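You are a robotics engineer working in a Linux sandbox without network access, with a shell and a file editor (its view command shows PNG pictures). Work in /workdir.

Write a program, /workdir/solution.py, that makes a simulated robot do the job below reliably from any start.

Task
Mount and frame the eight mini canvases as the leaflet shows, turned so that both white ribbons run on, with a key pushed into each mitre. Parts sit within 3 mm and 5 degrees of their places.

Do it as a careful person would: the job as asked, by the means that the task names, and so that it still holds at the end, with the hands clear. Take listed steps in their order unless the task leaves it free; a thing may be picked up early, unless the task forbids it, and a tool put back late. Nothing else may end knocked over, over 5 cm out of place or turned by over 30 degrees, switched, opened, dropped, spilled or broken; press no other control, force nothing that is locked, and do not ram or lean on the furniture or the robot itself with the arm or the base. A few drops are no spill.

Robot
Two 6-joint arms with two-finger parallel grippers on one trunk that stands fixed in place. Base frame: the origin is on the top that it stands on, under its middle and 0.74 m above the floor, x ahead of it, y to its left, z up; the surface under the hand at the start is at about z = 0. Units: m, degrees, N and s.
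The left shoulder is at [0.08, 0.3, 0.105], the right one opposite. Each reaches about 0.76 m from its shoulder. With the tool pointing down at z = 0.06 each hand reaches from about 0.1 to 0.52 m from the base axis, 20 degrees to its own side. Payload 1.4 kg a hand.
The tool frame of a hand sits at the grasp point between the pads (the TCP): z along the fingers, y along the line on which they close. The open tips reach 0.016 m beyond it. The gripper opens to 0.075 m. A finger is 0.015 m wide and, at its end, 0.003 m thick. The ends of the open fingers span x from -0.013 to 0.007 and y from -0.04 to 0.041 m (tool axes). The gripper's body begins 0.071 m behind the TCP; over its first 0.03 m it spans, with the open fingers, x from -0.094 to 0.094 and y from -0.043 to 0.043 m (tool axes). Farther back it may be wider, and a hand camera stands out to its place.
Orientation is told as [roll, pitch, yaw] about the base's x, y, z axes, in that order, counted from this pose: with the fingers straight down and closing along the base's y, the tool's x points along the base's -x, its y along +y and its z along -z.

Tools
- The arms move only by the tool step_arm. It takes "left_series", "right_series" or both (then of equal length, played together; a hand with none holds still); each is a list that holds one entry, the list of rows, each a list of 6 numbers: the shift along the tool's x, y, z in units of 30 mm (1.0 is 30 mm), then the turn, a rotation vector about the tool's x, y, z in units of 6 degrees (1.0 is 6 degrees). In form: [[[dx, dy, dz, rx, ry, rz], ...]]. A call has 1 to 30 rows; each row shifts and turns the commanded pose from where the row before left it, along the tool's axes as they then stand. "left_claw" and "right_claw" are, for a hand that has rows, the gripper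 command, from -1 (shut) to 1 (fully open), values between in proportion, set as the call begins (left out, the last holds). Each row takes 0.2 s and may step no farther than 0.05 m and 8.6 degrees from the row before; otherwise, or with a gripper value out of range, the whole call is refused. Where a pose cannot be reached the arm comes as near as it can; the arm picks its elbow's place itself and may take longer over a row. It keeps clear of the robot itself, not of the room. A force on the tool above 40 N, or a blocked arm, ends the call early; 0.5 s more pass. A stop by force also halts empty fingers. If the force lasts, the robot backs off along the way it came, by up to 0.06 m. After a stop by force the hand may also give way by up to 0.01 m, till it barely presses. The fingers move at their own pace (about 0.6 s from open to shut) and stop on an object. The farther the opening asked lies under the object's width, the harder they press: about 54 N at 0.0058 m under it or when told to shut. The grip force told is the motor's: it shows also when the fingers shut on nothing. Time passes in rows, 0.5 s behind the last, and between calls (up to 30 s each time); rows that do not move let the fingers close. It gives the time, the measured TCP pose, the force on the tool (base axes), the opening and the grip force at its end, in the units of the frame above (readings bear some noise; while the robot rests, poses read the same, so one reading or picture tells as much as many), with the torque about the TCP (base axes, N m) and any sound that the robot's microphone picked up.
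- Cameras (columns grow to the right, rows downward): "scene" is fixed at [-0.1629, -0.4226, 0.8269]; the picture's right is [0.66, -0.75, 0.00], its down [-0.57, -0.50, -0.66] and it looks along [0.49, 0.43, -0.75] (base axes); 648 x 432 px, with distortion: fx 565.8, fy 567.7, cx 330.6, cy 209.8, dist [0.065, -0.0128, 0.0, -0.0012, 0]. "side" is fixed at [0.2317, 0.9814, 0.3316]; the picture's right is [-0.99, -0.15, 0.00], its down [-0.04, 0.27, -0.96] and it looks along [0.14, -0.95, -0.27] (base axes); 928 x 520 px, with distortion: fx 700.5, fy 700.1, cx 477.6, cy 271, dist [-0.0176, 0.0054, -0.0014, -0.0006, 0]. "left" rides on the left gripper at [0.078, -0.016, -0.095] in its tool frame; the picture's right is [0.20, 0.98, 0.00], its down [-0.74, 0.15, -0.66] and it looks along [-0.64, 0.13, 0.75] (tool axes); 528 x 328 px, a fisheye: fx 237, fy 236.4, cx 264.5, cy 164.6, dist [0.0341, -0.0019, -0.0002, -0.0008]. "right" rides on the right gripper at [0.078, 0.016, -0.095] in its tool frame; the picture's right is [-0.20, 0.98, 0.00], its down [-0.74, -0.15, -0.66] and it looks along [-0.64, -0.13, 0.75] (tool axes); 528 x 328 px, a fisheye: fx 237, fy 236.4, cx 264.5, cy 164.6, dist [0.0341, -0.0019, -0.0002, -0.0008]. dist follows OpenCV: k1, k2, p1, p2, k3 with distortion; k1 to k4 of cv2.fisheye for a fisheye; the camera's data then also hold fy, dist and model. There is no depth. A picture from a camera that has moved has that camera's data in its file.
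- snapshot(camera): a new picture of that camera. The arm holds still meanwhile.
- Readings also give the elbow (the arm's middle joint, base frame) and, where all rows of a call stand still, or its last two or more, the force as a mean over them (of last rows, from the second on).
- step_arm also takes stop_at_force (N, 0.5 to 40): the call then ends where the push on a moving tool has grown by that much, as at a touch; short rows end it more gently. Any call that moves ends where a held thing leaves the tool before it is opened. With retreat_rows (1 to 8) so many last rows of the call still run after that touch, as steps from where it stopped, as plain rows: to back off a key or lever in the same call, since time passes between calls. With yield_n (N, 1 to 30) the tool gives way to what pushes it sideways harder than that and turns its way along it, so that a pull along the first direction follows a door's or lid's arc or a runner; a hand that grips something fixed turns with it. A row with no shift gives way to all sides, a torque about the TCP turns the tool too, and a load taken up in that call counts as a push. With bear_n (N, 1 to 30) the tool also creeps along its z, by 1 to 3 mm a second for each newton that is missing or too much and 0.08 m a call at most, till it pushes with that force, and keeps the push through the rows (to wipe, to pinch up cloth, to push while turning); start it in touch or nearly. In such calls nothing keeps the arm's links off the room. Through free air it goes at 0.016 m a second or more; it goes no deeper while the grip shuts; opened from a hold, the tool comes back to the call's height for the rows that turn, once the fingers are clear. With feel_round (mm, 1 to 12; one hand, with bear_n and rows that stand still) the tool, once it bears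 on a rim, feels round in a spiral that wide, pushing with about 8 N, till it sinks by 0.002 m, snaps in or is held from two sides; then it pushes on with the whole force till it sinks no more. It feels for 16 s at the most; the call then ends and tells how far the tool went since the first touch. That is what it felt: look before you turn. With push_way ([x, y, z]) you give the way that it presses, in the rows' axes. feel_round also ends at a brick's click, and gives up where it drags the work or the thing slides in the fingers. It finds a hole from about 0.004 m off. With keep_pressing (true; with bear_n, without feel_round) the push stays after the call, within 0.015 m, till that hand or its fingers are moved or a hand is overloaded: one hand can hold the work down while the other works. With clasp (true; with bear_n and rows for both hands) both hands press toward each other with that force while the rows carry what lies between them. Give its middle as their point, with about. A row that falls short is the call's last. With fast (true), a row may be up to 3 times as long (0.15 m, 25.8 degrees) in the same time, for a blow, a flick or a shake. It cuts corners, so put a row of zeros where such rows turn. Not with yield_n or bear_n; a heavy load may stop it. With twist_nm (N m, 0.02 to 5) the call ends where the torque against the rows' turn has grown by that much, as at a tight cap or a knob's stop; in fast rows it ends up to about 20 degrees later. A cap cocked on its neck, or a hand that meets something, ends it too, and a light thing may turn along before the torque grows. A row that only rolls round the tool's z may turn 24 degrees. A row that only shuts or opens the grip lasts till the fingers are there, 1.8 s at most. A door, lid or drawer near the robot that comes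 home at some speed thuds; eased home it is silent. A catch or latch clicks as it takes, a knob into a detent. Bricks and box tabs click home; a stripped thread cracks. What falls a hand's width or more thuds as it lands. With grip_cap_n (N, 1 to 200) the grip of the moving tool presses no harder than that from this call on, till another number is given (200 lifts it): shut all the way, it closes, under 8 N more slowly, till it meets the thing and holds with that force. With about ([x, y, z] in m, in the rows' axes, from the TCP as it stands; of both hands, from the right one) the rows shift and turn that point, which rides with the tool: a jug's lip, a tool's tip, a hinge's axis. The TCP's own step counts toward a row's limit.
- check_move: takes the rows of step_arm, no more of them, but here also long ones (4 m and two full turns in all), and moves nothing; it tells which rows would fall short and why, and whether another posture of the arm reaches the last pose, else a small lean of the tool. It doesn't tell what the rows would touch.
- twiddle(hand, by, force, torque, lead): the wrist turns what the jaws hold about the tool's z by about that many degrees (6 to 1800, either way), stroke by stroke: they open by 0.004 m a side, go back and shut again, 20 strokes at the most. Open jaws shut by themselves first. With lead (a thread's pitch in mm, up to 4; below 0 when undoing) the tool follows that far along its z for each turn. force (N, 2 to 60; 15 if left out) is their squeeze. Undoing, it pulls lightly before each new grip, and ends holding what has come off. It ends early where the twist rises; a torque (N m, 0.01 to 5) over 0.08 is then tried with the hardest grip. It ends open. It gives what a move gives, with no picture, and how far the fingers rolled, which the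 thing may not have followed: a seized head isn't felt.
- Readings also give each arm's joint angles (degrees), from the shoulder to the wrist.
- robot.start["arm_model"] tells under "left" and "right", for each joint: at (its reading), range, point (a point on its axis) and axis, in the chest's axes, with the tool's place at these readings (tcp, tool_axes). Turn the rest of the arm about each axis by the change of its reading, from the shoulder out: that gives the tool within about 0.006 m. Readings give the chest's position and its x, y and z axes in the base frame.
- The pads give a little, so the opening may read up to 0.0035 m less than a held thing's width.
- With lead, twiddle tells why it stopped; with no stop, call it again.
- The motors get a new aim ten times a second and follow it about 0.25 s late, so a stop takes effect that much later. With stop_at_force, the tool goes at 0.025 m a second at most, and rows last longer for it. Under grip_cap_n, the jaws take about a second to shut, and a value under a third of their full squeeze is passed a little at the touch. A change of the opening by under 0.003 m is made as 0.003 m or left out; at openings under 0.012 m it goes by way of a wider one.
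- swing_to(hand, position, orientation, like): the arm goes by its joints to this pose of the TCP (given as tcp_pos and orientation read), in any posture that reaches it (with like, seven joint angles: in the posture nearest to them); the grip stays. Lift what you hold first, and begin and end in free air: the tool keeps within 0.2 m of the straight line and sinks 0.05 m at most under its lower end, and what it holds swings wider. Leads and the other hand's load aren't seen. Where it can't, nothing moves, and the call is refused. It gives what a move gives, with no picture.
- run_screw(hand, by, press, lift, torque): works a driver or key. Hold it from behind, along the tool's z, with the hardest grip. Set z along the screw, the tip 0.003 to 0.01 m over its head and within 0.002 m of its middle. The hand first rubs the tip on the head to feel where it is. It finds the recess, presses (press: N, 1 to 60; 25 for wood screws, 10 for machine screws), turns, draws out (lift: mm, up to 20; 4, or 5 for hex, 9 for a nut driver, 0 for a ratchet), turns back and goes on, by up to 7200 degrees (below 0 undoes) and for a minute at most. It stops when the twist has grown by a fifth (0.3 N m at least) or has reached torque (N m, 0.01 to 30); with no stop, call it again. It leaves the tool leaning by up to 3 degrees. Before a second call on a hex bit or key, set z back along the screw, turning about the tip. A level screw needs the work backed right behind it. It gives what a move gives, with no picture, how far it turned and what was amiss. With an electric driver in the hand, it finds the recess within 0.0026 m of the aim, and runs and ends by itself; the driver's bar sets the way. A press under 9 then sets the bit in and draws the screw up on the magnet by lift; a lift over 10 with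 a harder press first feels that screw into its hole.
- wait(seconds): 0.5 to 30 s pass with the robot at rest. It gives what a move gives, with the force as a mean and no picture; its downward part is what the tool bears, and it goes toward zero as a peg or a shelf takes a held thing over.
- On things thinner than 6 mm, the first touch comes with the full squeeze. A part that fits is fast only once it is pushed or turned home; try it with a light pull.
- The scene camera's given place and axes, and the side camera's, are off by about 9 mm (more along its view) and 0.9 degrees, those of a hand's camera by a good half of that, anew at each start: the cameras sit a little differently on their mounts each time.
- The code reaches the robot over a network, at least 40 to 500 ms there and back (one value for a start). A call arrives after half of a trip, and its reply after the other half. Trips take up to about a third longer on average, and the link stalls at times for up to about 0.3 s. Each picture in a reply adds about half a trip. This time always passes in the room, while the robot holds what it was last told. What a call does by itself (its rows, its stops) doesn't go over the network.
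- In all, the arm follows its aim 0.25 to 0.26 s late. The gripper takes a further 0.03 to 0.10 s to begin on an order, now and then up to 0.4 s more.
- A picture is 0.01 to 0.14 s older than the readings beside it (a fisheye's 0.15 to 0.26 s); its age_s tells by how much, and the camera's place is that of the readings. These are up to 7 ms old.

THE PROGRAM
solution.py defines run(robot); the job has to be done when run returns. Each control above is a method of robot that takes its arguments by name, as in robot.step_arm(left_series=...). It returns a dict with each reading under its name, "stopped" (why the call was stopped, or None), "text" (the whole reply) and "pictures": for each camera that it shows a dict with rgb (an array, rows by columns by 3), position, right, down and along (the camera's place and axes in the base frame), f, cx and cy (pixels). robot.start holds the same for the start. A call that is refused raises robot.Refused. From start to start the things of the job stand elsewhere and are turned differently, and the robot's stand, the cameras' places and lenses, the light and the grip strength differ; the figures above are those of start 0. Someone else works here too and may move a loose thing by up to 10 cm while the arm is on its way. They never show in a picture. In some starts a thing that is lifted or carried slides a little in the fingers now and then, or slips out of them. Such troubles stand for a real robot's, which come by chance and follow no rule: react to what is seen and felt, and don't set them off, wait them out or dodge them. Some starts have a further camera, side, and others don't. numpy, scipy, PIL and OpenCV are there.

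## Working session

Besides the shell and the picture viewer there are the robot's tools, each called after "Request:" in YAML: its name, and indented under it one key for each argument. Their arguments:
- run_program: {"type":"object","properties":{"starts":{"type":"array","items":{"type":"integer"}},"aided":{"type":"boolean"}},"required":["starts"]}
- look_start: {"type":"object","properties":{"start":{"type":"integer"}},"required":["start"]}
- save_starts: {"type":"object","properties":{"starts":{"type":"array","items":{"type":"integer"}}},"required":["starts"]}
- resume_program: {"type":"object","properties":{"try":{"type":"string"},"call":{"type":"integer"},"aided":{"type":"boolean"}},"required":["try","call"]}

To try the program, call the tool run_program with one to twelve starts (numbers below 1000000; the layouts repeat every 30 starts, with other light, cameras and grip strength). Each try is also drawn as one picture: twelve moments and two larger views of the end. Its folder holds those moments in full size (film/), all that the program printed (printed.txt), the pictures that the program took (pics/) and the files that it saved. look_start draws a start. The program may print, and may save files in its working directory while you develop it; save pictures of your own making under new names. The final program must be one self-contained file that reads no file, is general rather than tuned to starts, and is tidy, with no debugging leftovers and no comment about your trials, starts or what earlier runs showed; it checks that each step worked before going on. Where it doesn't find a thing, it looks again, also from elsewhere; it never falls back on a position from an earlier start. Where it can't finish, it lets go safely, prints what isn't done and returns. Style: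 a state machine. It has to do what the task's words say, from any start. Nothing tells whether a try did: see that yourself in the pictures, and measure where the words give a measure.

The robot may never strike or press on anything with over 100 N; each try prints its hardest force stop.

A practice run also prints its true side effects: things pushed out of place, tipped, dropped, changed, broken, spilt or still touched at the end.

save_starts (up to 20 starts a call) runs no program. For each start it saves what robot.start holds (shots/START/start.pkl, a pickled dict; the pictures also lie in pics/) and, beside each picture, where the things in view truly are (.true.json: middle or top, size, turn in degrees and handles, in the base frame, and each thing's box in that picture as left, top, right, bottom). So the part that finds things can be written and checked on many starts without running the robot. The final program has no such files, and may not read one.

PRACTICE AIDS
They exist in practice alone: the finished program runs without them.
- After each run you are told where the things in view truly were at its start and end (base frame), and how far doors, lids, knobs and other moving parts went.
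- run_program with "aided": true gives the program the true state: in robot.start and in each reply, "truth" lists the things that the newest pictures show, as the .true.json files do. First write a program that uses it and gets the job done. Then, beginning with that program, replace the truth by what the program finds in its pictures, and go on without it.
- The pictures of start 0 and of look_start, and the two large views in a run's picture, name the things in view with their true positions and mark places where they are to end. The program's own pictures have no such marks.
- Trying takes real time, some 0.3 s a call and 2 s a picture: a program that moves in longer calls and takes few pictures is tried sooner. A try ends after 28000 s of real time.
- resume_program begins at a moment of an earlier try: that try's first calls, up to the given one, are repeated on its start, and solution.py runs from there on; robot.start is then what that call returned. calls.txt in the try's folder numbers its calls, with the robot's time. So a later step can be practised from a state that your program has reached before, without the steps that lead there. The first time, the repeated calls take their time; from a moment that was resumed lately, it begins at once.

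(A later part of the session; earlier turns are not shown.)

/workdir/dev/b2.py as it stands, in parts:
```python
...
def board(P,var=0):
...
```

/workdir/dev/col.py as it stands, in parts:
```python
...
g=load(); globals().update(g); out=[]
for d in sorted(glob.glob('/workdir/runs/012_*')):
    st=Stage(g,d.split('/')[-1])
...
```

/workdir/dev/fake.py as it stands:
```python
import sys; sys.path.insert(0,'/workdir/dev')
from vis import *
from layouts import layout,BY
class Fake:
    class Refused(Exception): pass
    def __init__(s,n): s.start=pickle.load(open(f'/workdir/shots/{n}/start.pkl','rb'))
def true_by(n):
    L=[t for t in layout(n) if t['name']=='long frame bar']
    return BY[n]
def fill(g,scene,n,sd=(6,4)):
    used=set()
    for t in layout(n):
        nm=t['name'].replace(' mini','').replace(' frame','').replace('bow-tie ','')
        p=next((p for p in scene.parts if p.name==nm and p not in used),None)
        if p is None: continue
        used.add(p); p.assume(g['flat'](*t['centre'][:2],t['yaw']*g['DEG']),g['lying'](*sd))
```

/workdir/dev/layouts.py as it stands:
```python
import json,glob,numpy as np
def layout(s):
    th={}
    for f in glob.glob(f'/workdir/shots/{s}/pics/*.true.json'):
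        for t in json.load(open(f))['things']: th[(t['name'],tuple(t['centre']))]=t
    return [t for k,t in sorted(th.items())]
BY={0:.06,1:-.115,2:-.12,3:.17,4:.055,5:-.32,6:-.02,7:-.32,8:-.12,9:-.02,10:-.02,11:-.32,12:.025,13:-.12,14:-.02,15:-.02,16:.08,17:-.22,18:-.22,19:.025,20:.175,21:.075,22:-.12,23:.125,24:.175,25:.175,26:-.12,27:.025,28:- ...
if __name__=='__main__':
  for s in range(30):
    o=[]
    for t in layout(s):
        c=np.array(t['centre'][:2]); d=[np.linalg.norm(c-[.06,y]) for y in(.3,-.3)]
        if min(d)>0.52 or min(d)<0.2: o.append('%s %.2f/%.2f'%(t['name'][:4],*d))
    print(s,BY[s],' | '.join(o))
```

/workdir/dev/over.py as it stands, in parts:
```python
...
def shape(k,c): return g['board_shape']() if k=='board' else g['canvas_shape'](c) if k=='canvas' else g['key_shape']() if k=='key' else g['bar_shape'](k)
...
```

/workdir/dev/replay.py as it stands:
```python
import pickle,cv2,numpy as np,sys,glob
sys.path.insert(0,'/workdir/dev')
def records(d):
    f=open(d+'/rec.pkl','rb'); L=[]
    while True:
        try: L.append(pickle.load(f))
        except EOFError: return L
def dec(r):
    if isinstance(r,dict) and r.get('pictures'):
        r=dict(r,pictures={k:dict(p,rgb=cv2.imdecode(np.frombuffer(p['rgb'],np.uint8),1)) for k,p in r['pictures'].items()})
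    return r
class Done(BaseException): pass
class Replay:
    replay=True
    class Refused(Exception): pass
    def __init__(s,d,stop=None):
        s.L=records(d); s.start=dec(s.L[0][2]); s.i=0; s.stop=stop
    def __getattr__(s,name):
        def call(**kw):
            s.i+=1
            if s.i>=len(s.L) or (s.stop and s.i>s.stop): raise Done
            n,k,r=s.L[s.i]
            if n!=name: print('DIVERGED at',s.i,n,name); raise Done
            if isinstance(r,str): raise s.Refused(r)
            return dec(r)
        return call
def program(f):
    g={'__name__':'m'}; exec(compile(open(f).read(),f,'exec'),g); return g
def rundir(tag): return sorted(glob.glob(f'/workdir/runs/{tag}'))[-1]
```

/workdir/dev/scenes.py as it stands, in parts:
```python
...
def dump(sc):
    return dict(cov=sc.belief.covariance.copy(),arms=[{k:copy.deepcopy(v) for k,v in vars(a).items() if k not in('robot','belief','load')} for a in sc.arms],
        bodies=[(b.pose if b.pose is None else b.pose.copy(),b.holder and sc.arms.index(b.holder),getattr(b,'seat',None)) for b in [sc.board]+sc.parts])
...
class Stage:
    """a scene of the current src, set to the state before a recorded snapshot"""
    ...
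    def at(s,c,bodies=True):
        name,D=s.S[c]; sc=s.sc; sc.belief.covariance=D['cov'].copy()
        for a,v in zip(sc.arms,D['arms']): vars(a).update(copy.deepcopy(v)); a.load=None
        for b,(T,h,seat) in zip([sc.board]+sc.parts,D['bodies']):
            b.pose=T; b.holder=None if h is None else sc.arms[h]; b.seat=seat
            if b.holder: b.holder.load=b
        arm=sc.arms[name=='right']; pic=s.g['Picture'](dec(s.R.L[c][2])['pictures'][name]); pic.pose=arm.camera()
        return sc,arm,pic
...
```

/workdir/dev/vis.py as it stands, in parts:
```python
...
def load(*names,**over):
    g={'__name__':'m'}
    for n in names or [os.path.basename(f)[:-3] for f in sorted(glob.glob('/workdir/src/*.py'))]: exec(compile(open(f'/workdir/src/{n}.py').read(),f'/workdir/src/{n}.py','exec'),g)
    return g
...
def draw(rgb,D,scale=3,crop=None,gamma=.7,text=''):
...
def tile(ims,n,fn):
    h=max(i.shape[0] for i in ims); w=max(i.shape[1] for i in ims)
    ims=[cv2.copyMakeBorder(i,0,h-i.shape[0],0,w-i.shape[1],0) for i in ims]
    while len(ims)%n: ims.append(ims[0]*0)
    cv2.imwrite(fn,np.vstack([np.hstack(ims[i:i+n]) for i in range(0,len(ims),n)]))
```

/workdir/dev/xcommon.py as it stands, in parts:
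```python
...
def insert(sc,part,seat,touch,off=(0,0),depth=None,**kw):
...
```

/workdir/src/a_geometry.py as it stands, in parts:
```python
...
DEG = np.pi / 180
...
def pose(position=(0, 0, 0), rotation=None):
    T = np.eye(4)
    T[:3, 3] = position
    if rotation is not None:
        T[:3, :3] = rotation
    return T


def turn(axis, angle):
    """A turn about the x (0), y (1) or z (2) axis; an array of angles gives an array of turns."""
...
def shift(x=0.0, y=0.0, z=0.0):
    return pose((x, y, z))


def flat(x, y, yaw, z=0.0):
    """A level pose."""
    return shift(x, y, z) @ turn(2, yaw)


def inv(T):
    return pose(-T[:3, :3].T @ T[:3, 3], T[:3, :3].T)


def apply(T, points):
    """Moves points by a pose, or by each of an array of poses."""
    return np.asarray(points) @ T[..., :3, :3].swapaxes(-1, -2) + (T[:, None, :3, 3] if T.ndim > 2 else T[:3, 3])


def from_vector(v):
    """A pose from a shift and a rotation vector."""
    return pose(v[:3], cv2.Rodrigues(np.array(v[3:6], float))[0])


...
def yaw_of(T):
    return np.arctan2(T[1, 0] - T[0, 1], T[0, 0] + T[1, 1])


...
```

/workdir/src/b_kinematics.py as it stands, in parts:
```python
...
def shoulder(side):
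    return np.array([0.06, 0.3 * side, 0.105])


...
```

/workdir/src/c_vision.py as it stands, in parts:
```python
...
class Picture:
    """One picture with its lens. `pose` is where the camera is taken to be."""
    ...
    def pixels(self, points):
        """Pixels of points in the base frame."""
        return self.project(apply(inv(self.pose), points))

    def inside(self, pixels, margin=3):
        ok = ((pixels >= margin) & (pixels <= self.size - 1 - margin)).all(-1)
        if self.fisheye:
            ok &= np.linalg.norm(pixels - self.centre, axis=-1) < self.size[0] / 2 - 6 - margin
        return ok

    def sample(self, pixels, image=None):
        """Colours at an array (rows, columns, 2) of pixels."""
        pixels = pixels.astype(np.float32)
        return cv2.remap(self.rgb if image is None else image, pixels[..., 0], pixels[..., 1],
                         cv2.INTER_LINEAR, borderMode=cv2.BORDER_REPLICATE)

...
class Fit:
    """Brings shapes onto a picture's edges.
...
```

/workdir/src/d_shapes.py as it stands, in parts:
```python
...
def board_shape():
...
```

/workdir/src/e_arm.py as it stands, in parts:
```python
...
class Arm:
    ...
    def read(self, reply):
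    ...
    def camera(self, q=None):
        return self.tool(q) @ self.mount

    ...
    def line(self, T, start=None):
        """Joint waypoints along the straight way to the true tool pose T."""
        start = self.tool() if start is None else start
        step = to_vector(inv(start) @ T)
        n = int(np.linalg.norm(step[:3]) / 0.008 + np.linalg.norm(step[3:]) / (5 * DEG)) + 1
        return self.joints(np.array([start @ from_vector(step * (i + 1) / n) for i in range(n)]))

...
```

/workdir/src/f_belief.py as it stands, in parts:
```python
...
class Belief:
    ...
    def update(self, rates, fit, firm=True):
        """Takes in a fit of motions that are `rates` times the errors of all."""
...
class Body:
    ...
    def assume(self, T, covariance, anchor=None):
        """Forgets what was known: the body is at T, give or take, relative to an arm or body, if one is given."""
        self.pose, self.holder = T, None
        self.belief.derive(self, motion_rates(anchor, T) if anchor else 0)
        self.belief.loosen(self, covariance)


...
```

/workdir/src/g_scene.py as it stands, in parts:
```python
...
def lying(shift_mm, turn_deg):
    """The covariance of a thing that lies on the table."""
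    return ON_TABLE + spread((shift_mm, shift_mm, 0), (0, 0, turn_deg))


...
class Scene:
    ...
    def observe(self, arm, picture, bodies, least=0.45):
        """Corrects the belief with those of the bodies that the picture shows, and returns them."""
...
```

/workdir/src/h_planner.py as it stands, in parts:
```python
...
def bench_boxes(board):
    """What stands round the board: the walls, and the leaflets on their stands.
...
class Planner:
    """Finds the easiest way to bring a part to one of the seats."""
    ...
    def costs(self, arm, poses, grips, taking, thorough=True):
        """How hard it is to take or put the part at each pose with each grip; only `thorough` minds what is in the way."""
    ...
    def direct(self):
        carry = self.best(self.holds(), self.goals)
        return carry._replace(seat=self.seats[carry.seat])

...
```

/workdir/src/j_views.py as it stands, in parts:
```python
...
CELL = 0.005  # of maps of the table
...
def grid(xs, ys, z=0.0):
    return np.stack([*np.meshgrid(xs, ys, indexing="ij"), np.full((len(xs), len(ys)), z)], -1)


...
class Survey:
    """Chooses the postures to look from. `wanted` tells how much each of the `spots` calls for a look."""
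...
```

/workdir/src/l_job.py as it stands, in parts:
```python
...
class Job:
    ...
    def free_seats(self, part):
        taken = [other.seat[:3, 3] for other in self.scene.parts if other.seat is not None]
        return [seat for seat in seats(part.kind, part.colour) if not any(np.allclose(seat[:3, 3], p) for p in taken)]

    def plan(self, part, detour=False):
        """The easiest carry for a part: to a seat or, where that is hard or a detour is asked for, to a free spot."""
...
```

```bash
cd /workdir && export OMP_NUM_THREADS=1 OPENBLAS_NUM_THREADS=1 && cat > dev/why.py <<'E'
from fake import *
g=load(); globals().update(g)
for s in map(int,sys.argv[1:]):
    R=Fake(s); j=Job(R); sc=j.scene; sc.board.assume(flat(.27 if s==23 else .32,BY[s],0),lying(10,1)); fill(g,sc,s)
    j.survey=sv=Survey.__new__(Survey); sv.scene=sc; sv.map=grid(np.arange(0.05, 0.6, CELL), np.arange(-0.6, 0.6, CELL)); sv.bare=sv.map[...,1]<BY[s]+.33
    for kind in ('canvas','short bar','long bar','key'):
        todo=[p for p in sc.parts if p.kind==kind and p.pose is not None]
        while todo:
            p=min(todo,key=lambda p:Planner(sc,p,j.free_seats(p)).direct().cost); c=j.plan(p)
            if not np.isfinite(c.cost) or p.detours>3:
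                P=Planner(sc,p,j.free_seats(p))
                print(s,p.name,p.pose[:2,3].round(3),round(yaw_of(p.pose)/DEG),'det',p.detours,'dist',[round(np.linalg.norm(p.pose[:2,3]-shoulder(a.side)[:2]),3) for a in sc.arms],
                  'take',[(int(np.isfinite(P.costs(a,p.pose[None],P.grips,True,False)).sum()),int(np.isfinite(P.costs(a,p.pose[None],P.grips,True)).sum())) for a in sc.arms],
                  'put',[(int(np.isfinite(P.costs(a,P.goals,P.grips,False,False)).sum()),int(np.isfinite(P.costs(a,P.goals,P.grips,False)).sum())) for a in sc.arms],P.goals[0,:2,3].round(3))
                c=c._replace(seat=j.free_seats(p)[0])
            if c.seat is None: p.pose=c.goal; p.detours+=1
            else: p.seat=c.seat; p.pose=sc.board.pose@p.seat; todo.remove(p)
E
(python dev/why.py 0 3 5 7 11 13 15 16 > v/f0.txt 2>&1 & python dev/why.py 17 18 19 20 24 26 27 29 > v/f1.txt 2>&1; wait); cat v/f0.txt v/f1.txt
```

```text
0 key [0.135 0.239] 74 det 0 dist [np.float64(0.097), np.float64(0.544)] take [(7, 0), (0, 0)] put [(22, 22), (2, 2)] [0.399 0.204]
3 blue canvas [0.653 0.403] -133 det 0 dist [np.float64(0.602), np.float64(0.92)] take [(5, 0), (0, 0)] put [(43, 43), (4, 2)] [0.353 0.202]
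3 key [0.576 0.416] -74 det 0 dist [np.float64(0.529), np.float64(0.883)] take [(4, 0), (0, 0)] put [(14, 14), (0, 0)] [0.399 0.314]
5 key [ 0.125 -0.348] 119 det 0 dist [np.float64(0.651), np.float64(0.081)] take [(0, 0), (10, 0)] put [(0, 0), (12, 12)] [ 0.399 -0.464]
7 key [ 0.611 -0.619] -56 det 0 dist [np.float64(1.072), np.float64(0.637)] take [(0, 0), (0, 0)] put [(0, 0), (12, 12)] [ 0.399 -0.176]
11 key [ 0.581 -0.058] 157 det 0 dist [np.float64(0.632), np.float64(0.574)] take [(0, 0), (2, 0)] put [(0, 0), (12, 12)] [ 0.399 -0.464]
13 key [0.644 0.139] -34 det 0 dist [np.float64(0.606), np.float64(0.731)] take [(0, 0), (0, 0)] put [(0, 0), (18, 18)] [ 0.399 -0.264]
15 key [0.69  0.265] 158 det 0 dist [np.float64(0.631), np.float64(0.846)] take [(0, 0), (0, 0)] put [(26, 26), (6, 6)] [0.399 0.124]
16 key [0.607 0.45 ] -6 det 0 dist [np.float64(0.567), np.float64(0.928)] take [(0, 0), (0, 0)] put [(20, 20), (2, 2)] [0.399 0.224]
17 key [ 0.573 -0.537] -23 det 0 dist [np.float64(0.982), np.float64(0.565)] take [(0, 0), (0, 0)] put [(0, 0), (12, 12)] [ 0.399 -0.076]
18 blue canvas [0.663 0.109] -139 det 0 dist [np.float64(0.633), np.float64(0.729)] take [(2, 0), (0, 0)] put [(6, 4), (42, 40)] [ 0.353 -0.188]
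18 key [ 0.142 -0.31 ] -57 det 0 dist [np.float64(0.615), np.float64(0.083)] take [(0, 0), (7, 0)] put [(0, 0), (40, 40)] [ 0.399 -0.076]
19 orange canvas [0.61  0.301] -74 det 0 dist [np.float64(0.55), np.float64(0.815)] take [(8, 0), (0, 0)] put [(29, 27), (30, 30)] [ 0.288 -0.008]
20 pink canvas [0.651 0.44 ] 0 det 0 dist [np.float64(0.607), np.float64(0.947)] take [(4, 0), (0, 0)] put [(47, 47), (2, 0)] [0.288 0.272]
24 pink canvas [0.689 0.476] -151 det 0 dist [np.float64(0.653), np.float64(0.999)] take [(2, 0), (0, 0)] put [(47, 47), (2, 0)] [0.288 0.272]
26 key [ 0.162 -0.227] -42 det 0 dist [np.float64(0.537), np.float64(0.125)] take [(3, 0), (8, 0)] put [(0, 0), (18, 18)] [ 0.399 -0.264]
27 key [ 0.642 -0.223] 166 det 0 dist [np.float64(0.782), np.float64(0.587)] take [(0, 0), (0, 0)] put [(6, 6), (26, 26)] [ 0.399 -0.119]
29 purple canvas [ 0.647 -0.652] 85 det 0 dist [np.float64(1.118), np.float64(0.684)] take [(0, 0), (0, 0)] put [(3, 3), (45, 43)] [ 0.353 -0.222]
```

```bash
cd /workdir && python - <<'E'
import sys; sys.path.insert(0,'dev')
from fake import *
g=load(); globals().update(g)
ims=[]
for s in (3,19,20,24):
    R=Fake(s)
    for cam in ('scene','left'):
        pic=Picture(R.start['pictures'][cam]); im=np.ascontiguousarray(pic.rgb.astype(np.uint8)[...,::-1])
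        for T,h in bench_boxes(flat(.32,BY[s],0))[2:]:
            C=np.array(list(itertools.product(*[(-a,a) for a in h])))
            for i,k in itertools.combinations(range(8),2):
                if (C[i]!=C[k]).sum()==1:
                    P=pic.pixels(apply(T,np.linspace(C[i],C[k],20))); cv2.polylines(im,[P.round().astype(np.int32)],False,(0,255,0),1)
        ims.append(im)
tile(ims[::2],2,'v/a.png')
E
```

```text
(no output)
```

View /workdir/v/a.png

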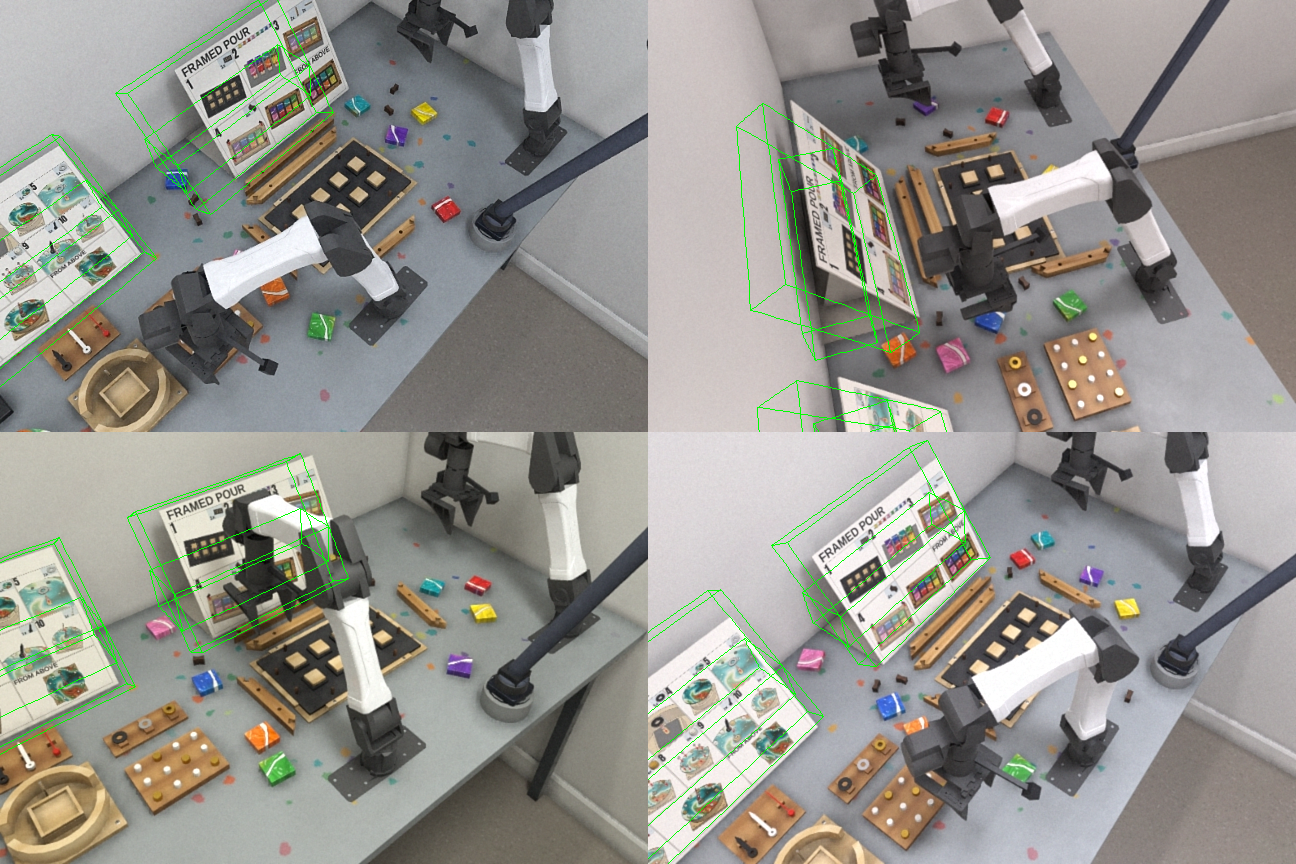

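```bash
cd /workdir && export OMP_NUM_THREADS=1 OPENBLAS_NUM_THREADS=1 && cat > dev/cal.py <<'E'
from fake import *
from scipy.optimize import least_squares
import json
g=load(); globals().update(g)
out={}
for s in range(30):
    R=Fake(s)
    for cam in ('scene','side'):
        if cam not in R.start['pictures']: continue
        pic=Picture(R.start['pictures'][cam]); T0=pic.pose
        th=[t for t in json.load(open(f'/workdir/shots/{s}/pics/000_{cam}.true.json'))['things'] if 'box' in t and 'bar' not in t['name'] and min(t['box'][:2])>2 and t['box'][2]<pic.size[0]-3 and t['box'][3]<pic.size[1]-3]
        if len(th)<4: continue
        C=[apply(flat(*t['centre'][:2],t['yaw']*DEG,t['centre'][2]),np.array(list(itertools.product(*[(-a/2,a/2) for a in t['size']])))) for t in th]
        def res(v):
            pic.pose=T0@from_vector(v); P=[pic.pixels(c) for c in C]
            return np.r_[np.concatenate([np.r_[p.min(0),p.max(0)]-t['box'] for p,t in zip(P,th)]),v/np.array([.006,.006,.012,.012,.012,.012])*.4]
        r=least_squares(res,np.zeros(6),loss='soft_l1',x_scale=.01); e=res(r.x)
        f=Fit(pic,[(board_shape(),flat(.27 if s==23 else .32,BY[s],0))],lying(6,.01))
        out[s,cam]=(pic.pose,f.pose(),f.shares[0]); print(s,cam,len(th),'%.2f'%e[:-6].std(),f.pose()[:2,3].round(4),'%.2f'%f.shares[0],end=' | ')
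    print()
pickle.dump(out,open('/workdir/dev/cal.pkl','wb'))
E
python dev/cal.py
```

```text
0 scene 10 0.77 [0.3202 0.0762] 0.90 | 0 side 12 1.44 [0.3206 0.0739] 0.91 | 
1 scene 12 0.70 [ 0.3203 -0.1224] 0.90 | 1 side 10 5.44 [ 0.3216 -0.1261] 0.92 | 
2 scene 11 1.10 [ 0.3204 -0.1269] 0.49 | 2 side 10 0.50 [ 0.3212 -0.1259] 0.53 | 
3 scene 12 3.98 [0.3216 0.1744] 0.73 | 3 side 11 0.57 [0.3199 0.1737] 0.88 | 
4 scene 12 1.24 [0.3215 0.0733] 0.47 | 4 side 11 0.39 [0.3216 0.0744] 0.69 | 
5 scene 12 2.65 [ 0.3211 -0.3263] 0.92 | 5 side 10 3.37 [ 0.3221 -0.325 ] 0.76 | 
6 scene 12 3.44 [ 0.322  -0.0257] 0.71 | 6 side 11 0.42 [ 0.3234 -0.0267] 0.58 | 
7 scene 11 1.53 [ 0.3211 -0.3257] 0.92 | 7 side 10 4.01 [ 0.3217 -0.3253] 0.89 | 
8 scene 12 0.45 [ 0.3183 -0.124 ] 0.84 | 8 side 9 3.07 [ 0.3216 -0.1265] 0.90 | 
9 scene 12 1.12 [ 0.3214 -0.0251] 0.63 | 9 side 12 1.92 [ 0.3209 -0.0265] 0.90 | 
10 scene 11 5.57 [ 0.3202 -0.0261] 0.92 | 10 side 11 2.73 [ 0.3237 -0.0281] 0.67 | 
11 scene 11 1.23 [ 0.3215 -0.3251] 0.78 | 11 side 11 1.56 [ 0.3232 -0.327 ] 0.84 | 
12 scene 12 1.42 [0.3218 0.0243] 0.82 | 12 side 11 0.50 [0.3211 0.0245] 0.67 | 
13 scene 12 0.94 [ 0.3176 -0.1243] 0.87 | 13 side 11 0.52 [ 0.3219 -0.1269] 0.49 | 
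14 scene 12 1.59 [ 0.3218 -0.0258] 0.56 | 14 side 12 4.86 [ 0.3208 -0.0257] 0.79 | 
15 scene 11 1.20 [ 0.32   -0.0227] 0.91 | 15 side 11 0.53 [ 0.3217 -0.0252] 0.79 | 
16 scene 12 0.47 [0.3212 0.0747] 0.53 | 16 side 10 2.41 [0.3212 0.0741] 0.82 | 
17 scene 11 1.03 [ 0.3213 -0.2253] 0.90 | 17 side 10 0.45 [ 0.3208 -0.2266] 0.48 | 
18 scene 11 2.49 [ 0.3201 -0.2265] 0.92 | 18 side 10 0.56 [ 0.3209 -0.2239] 0.67 | 
19 scene 12 3.34 [0.3204 0.0227] 0.52 | 19 side 11 0.79 [0.3209 0.0247] 0.50 | 
20 scene 11 1.72 [0.3221 0.1746] 0.67 | 20 side 12 4.89 [0.3216 0.1747] 0.82 | 
21 scene 11 0.45 [0.3211 0.0743] 0.63 | 21 side 11 2.83 [0.3202 0.0769] 0.97 | 
22 scene 12 0.49 [ 0.3201 -0.1227] 0.60 | 22 side 12 0.59 [ 0.3217 -0.1275] 0.87 | 
23 scene 11 4.49 [0.2708 0.1259] 0.98 | 23 side 12 1.83 [0.2724 0.1236] 0.60 | 
24 scene 12 2.16 [0.3213 0.1749] 0.60 | 24 side 12 2.75 [0.3221 0.1737] 0.67 | 
25 scene 12 0.87 [0.3205 0.176 ] 0.90 | 25 side 11 4.27 [0.3216 0.174 ] 0.75 | 
26 scene 12 3.03 [ 0.3214 -0.125 ] 0.97 | 26 side 10 0.93 [ 0.3227 -0.1271] 0.60 | 
27 scene 11 0.48 [0.3204 0.0236] 0.50 | 27 side 11 1.98 [0.3205 0.0263] 0.96 | 
28 scene 12 1.79 [ 0.3206 -0.0264] 0.43 | 28 side 10 4.15 [ 0.3213 -0.0245] 0.93 | 
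29 scene 12 0.39 [ 0.3209 -0.3241] 0.77 | 29 side 11 5.61 [ 0.3208 -0.326 ] 0.79 | 
```

```bash
cd /workdir && export OMP_NUM_THREADS=1 OPENBLAS_NUM_THREADS=1 && python - <<'E'
import re
s=open('dev/layouts.py').read()
import pickle,numpy as np
C=pickle.load(open('dev/cal.pkl','rb'))
BY={k:round(round((np.mean([C[k,c][1][1,3] for c in('scene','side')])-.025)/.05)*.05+.0248,4) for k in range(30)}
s=re.sub(r'BY=\{.*\}','BY='+repr(BY),s); open('dev/layouts.py','w').write(s)
E
cat > dev/leaf.py <<'E'
from fake import *
from scipy.optimize import minimize
g=load(); globals().update(g); C=pickle.load(open('/workdir/dev/cal.pkl','rb')); P={}
for s in range(30):
    p=Picture(Fake(s).start['pictures']['scene']); p.pose=C[s,'scene'][0]; P[s]=p
def rect(s,x0,tilt,ys,ls):
    T=flat(.271 if s==23 else .321,BY[s],0)@shift(x0)@turn(1,tilt*DEG)
    pts=np.stack([np.zeros((len(ls),len(ys))),*np.meshgrid(ys,ls)],-1)
    px=P[s].pixels(apply(T,pts.reshape(-1,3))).reshape(len(ls),len(ys),2)
    return P[s].sample(px),P[s].inside(px)
def avg(x0,t,ys,ls,S=range(30)):
    R=[rect(s,x0,t,ys,ls) for s in S]; A=np.array([np.where(m[...,None],a,np.nan) for a,m in R]); return np.nan_to_num(np.nanmedian(A,0))
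ys=np.arange(.16,-.16,-.003); ls=np.arange(.25,.02,-.003)
import warnings; warnings.simplefilter('ignore')
r=minimize(lambda v:-avg(v[0]/1e3,v[1],ys,ls).std(),[245,35],method='Nelder-Mead',options=dict(initial_simplex=[[245,35],[255,35],[245,31]],xatol=.3,fatol=.01)); print(r.x,r.fun)
ys=np.arange(.75,-.3,-.001); ls=np.arange(.4,-.05,-.001)
im=avg(r.x[0]/1e3,r.x[1],ys,ls).astype(np.uint8)[...,::-1].copy()
for y in np.arange(-.25,.75,.05): cv2.putText(im,'%d'%round(y*1e3),(int((.75-y)*1e3)-12,445),0,.35,(0,255,255)); cv2.line(im,(int(round((.75-y)*1e3)),405),(int(round((.75-y)*1e3)),430),(0,255,255))
for l in np.arange(0,.4,.05): cv2.putText(im,'%d'%round(l*1e3),(1015,int((.4-l)*1e3)),0,.35,(0,255,255)); cv2.line(im,(960,int(round((.4-l)*1e3))),(1010,int(round((.4-l)*1e3))),(0,255,255))
cv2.imwrite('/workdir/v/a.png',im)
E
python dev/leaf.py
```

```text
[231.10366821  28.3910675 ] -53.885562896728516
```

View /workdir/v/a.png

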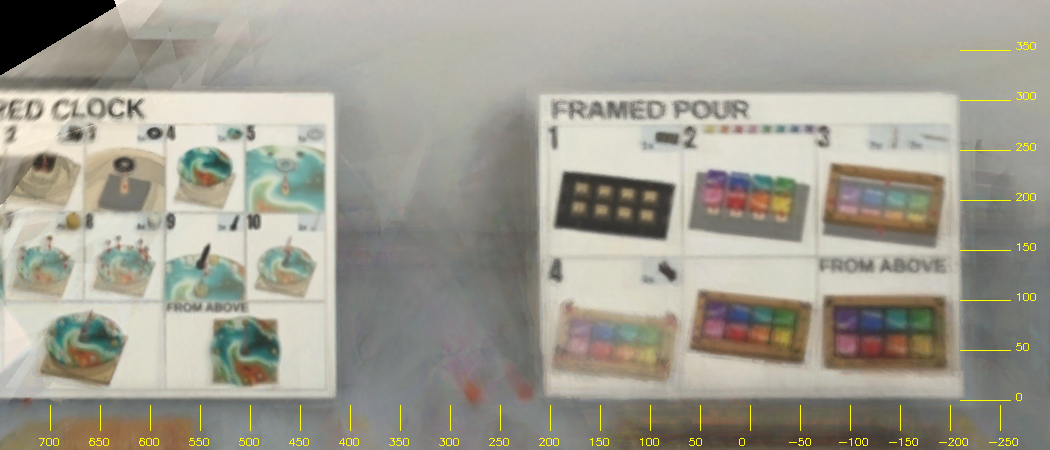

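```bash
cd /workdir && export OMP_NUM_THREADS=1 OPENBLAS_NUM_THREADS=1 && python - <<'E'
src=open('/workdir/dev/leaf.py').read().split('ys=np.arange(.16')[0]
import sys; sys.path.insert(0,'/workdir/dev'); exec(src)
import warnings; warnings.simplefilter('ignore')
ys=np.arange(.2,-.2,-.002)
def hp(a): a=a.mean(-1).astype(np.float32); return (a-cv2.GaussianBlur(a,(0,0),3)).std()
for lo in (0.01,0.1,0.2):
    ls=np.arange(lo+.09,lo,-.002); X=np.arange(.215,.255,.002); v=[hp(avg(x,30,ys,ls)) for x in X]; print(lo,X[np.argmax(v)].round(3),np.round(v,1))
ys=np.arange(.75,-.3,-.001); ls=np.arange(.4,-.05,-.001)
# per start offsets against the average
ys=np.arange(.23,-.23,-.001); ls=np.arange(.32,-.02,-.001); A=avg(.236,30,ys,ls).mean(-1).astype(np.float32)
for s in range(30):
    best=None
    for x in np.arange(.216,.26,.002):
        a=rect(s,x,30,ys,ls)[0].mean(-1).astype(np.float32); m=cv2.matchTemplate(a,A[30:-30,30:-30],cv2.TM_CCOEFF_NORMED)[30]
        if best is None or m.max()>best[0]: best=(m.max(),x,30-m.argmax())
    print(s,'%.2f %.3f %d'%best,end=' | ')
E
```

```text
0.01 0.225 [ 9.   9.7 10.7 11.7 12.4 13.2 12.8 11.6 10.7 10.2 10.5 10.7 10.7 10.4
 10.1  9.8  9.6  9.3  9.   8.8  8.5]
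0.1 0.225 [12.2 12.9 13.9 15.1 16.5 17.6 17.3 16.2 14.8 13.5 12.5 11.8 11.4 11.3
 11.3 11.5 11.6 11.6 11.7 11.8 11.9]
0.2 0.225 [12.3 13.1 14.6 16.8 18.8 19.9 18.8 16.9 15.3 14.7 14.4 13.9 13.7 13.2
 12.8 12.8 13.4 13.6 13.4 12.9 12.4]
0 0.90 0.240 11 | 1 0.91 0.232 6 | 2 0.93 0.232 -9 | 3 0.47 0.242 -30 | 4 0.65 0.230 -23 | 5 0.84 0.238 6 | 6 0.74 0.238 -3 | 7 0.85 0.238 6 | 8 0.90 0.228 -9 | 9 0.59 0.238 -4 | 10 0.85 0.230 -16 | 11 0.61 0.236 -8 | 12 0.79 0.238 0 | 13 0.90 0.230 5 | 14 0.69 0.236 -2 | 15 0.87 0.236 26 | 16 0.34 0.240 -1 | 17 0.83 0.240 -1 | 18 0.92 0.230 -2 | 19 0.91 0.234 0 | 20 0.42 0.240 -20 | 21 0.42 0.242 -5 | 22 0.52 0.238 11 | 23 0.77 0.238 -3 | 24 0.90 0.238 -1 | 25 0.91 0.236 9 | 26 0.88 0.240 -1 | 27 0.92 0.230 -4 | 28 0.90 0.230 -5 | 29 0.74 0.234 5 | 
```

```bash
cd /workdir && export OMP_NUM_THREADS=1 OPENBLAS_NUM_THREADS=1 && cat > dev/leaf2.py <<'E'
from scenes import *
from fake import *
import warnings; warnings.simplefilter('ignore')
g=load(); globals().update(g); V=[]
for d in sorted(glob.glob('/workdir/runs/012_*')):
    st=Stage(g,d.split('/')[-1])
    for c in list(st.S)[5:]:
        sc,arm,pic=st.at(c)
        if sc.board.pose is None: continue
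        sc.observe(arm,pic,[sc.board]); pic.pose=inv(sc.board.pose)@arm.camera(); pic.rgb=pic.rgb.astype(np.uint8); V.append(pic)
def avg(T,ys,ls,side=None):
    pts=apply(T,np.stack([np.zeros((len(ls),len(ys))),*np.meshgrid(ys,ls)],-1).reshape(-1,3)); A=[]
    for p in V:
        e=apply(inv(T),p.pose[:3,3])
        if e[0]>-.04: continue
        px=p.pixels(pts).reshape(len(ls),len(ys),2); m=p.inside(px)&(np.linalg.norm(pts-p.pose[:3,3],axis=1).reshape(px.shape[:2])<.5)
        if m.mean()>.05: A.append(np.where(m[...,None],p.sample(px).astype(np.float32),np.nan))
    return np.nan_to_num(np.nanmedian(A,0))
def hp(a): a=a.mean(-1).astype(np.float32); return (a-cv2.GaussianBlur(a,(0,0),3)).std()
ys=np.arange(.2,-.2,-.002)
for lo in (0.01,0.09,0.17):
    ls=np.arange(lo+.08,lo,-.002); X=np.arange(.215,.245,.002); v=[hp(avg(shift(x)@turn(1,30*DEG),ys,ls)) for x in X]; print(lo,X[np.argmax(v)].round(3),np.round(v,1))
def lab(im,u0,v0):
    im=im.astype(np.uint8)[...,::-1].copy(); h,w=im.shape[:2]
    for k in range(0,w,50): cv2.putText(im,'%d'%round(u0*1e3-k),(k,h-3),0,.33,(0,255,255)); cv2.line(im,(k,h-25),(k,h-12),(0,255,255))
    for k in range(0,h,50): cv2.putText(im,'%d'%round(v0*1e3-k),(3,k+10),0,.33,(0,255,255)); cv2.line(im,(0,k),(25,k),(0,255,255))
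    return im
a=lab(avg(shift(.225)@turn(1,30*DEG),np.arange(.5,-.3,-.001),np.arange(.35,-.05,-.001)),.5,.35)
b=lab(avg(flat(0,.2,-90*DEG),np.arange(.55,.15,-.001),np.arange(.35,-.05,-.001)),.55,.35)
cv2.imwrite('/workdir/v/a.png',np.hstack([a,b]))
E
python dev/leaf2.py
```

```text
0.01 0.227 [12.  12.5 13.2 13.5 14.4 16.  17.1 15.8 13.9 12.9 12.3 11.8 11.6 11.7
 11.7]
0.09 0.227 [15.5 16.2 17.1 18.4 19.4 20.8 21.8 21.4 20.6 19.7 19.1 18.6 18.3 17.8
 17.4]
0.17 0.217 [22.4 22.5 22.3 22.3 22.2 22.  21.7 21.2 20.7 20.2 19.7 19.7 19.7 19.7
 19.8]
```

View /workdir/v/a.png

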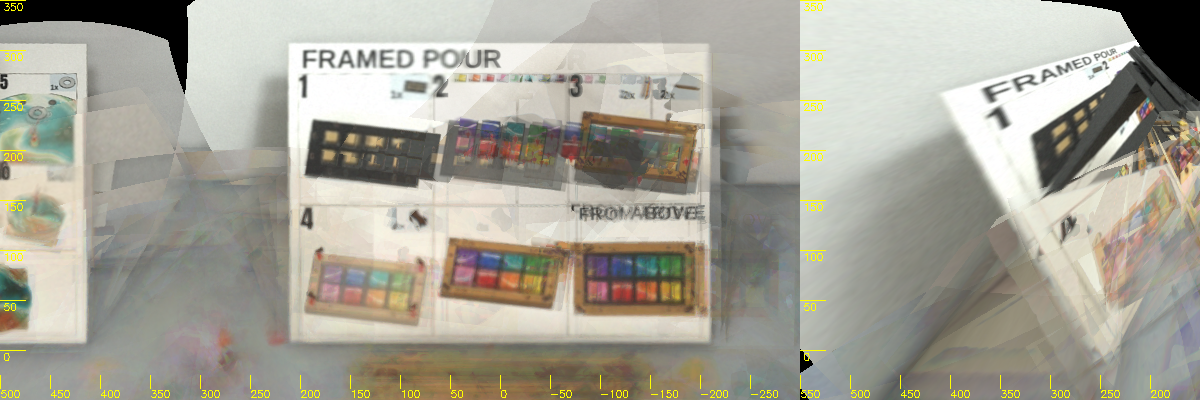

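```bash
cd /workdir && export OMP_NUM_THREADS=1 OPENBLAS_NUM_THREADS=1 && python - <<'E'
src=open('/workdir/dev/leaf.py').read().split('ys=np.arange(.16')[0]
import sys; sys.path.insert(0,'/workdir/dev'); exec(src)
import warnings; warnings.simplefilter('ignore')
L=[s for s in range(30) if P[s].pose[1,3]>BY[s]+.45]; print(L,[P[s].pose[:3,3].round(2).tolist() for s in L])
ims=[]
for s in L[:6]:
    p=P[s]; B=flat(.271 if s==23 else .321,BY[s],0); c=p.pixels(apply(B,np.array([[.32,.2,.07]])))[0].astype(int)
    D=[]
    for y,col in((.21,0),(.17,9)):
        pts=np.vstack([np.linspace((.227,y,0),(.38,y,.264),30),np.linspace((.227,y,0),(.427,y,0),11)]); D.append((p.pixels(apply(B,pts)),np.full(len(pts),col)))
    ims.append(draw(p.rgb,D,3,(c[0]-70,c[1]-70,c[0]+70,c[1]+70),gamma=1,text=str(s)))
tile(ims,3,'v/a.png')
E
```

```text
[2, 3, 4, 5, 6, 7, 9, 11, 12, 14, 16, 17, 18, 19, 20, 21, 24, 27, 28] [[0.59, 0.89, 0.91], [-0.19, 0.78, 1.19], [0.23, 0.63, 0.9], [0.22, 0.45, 0.94], [-0.08, 0.73, 1.21], [-0.04, 0.38, 0.91], [-0.22, 0.8, 1.02], [-0.21, 0.37, 1.29], [-0.29, 0.6, 1.21], [-0.07, 0.83, 1.16], [-0.14, 0.59, 0.81], [-0.18, 0.26, 0.85], [0.6, 0.43, 0.89], [0.61, 0.82, 1.08], [-0.38, 0.8, 0.92], [-0.31, 0.77, 0.91], [-0.11, 0.89, 1.12], [0.6, 0.86, 1.08], [0.62, 0.91, 0.98]]
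```

View /workdir/v/a.png

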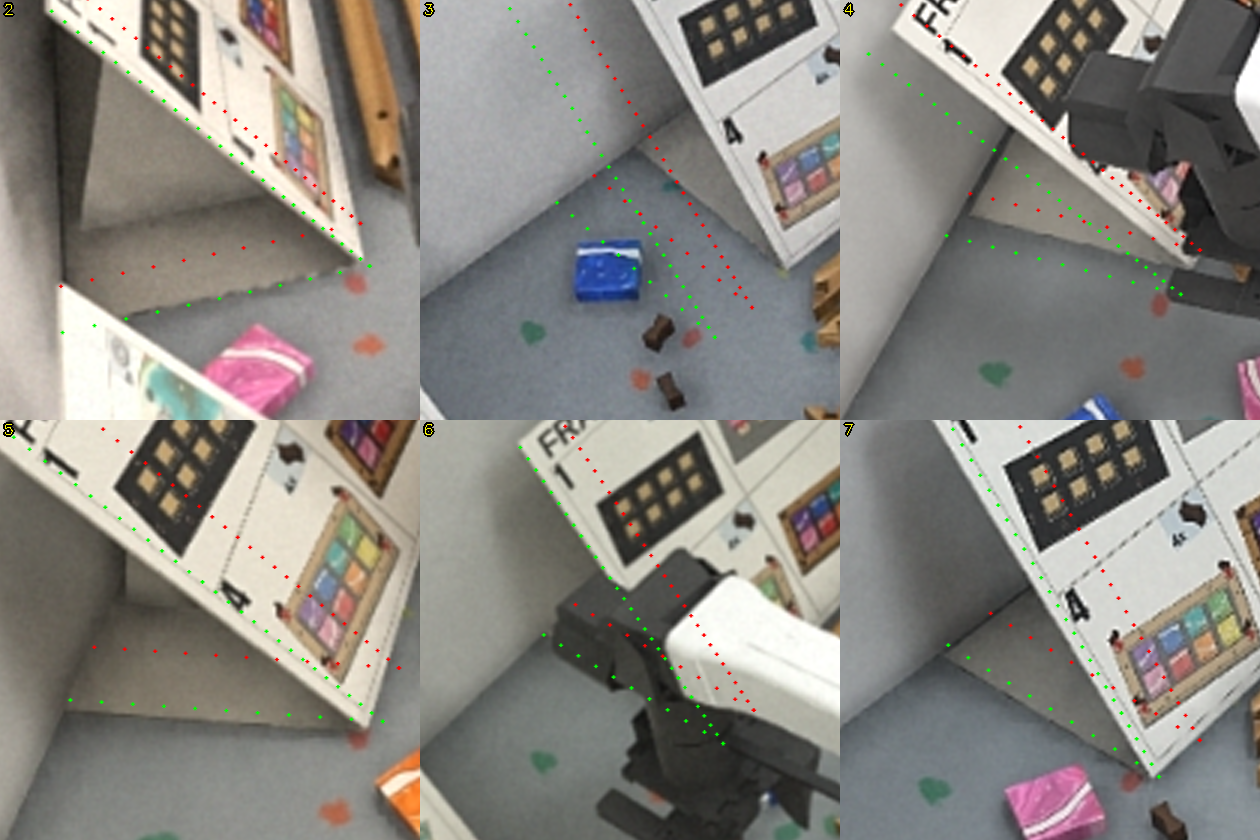

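```bash
cd /workdir && export OMP_NUM_THREADS=1 OPENBLAS_NUM_THREADS=1 && python - <<'E'
src=open('/workdir/dev/leaf.py').read().split('ys=np.arange(.16')[0]
import sys; sys.path.insert(0,'/workdir/dev'); exec(src)
import warnings; warnings.simplefilter('ignore')
ys=np.arange(.8,-.4,-.003); ls=np.arange(.34,-.02,-.003); ims=[]
for s in range(30):
    a,m=rect(s,.227,30,ys,ls); im=(a*m[...,None]).astype(np.uint8)[...,::-1].copy()
    for y in (.21,-.21,.413): cv2.line(im,(int((.8-y)/.003),0),(int((.8-y)/.003),200),(0,0,255))
    for l in (0,.305): cv2.line(im,(0,int((.34-l)/.003)),(400,int((.34-l)/.003)),(0,0,255))
    cv2.putText(im,'%d %.3f'%(s,BY[s]),(3,14),0,.5,(0,255,255),1); ims.append(im)
tile(ims,3,'v/a.png')
E
```

```text
(no output)
```

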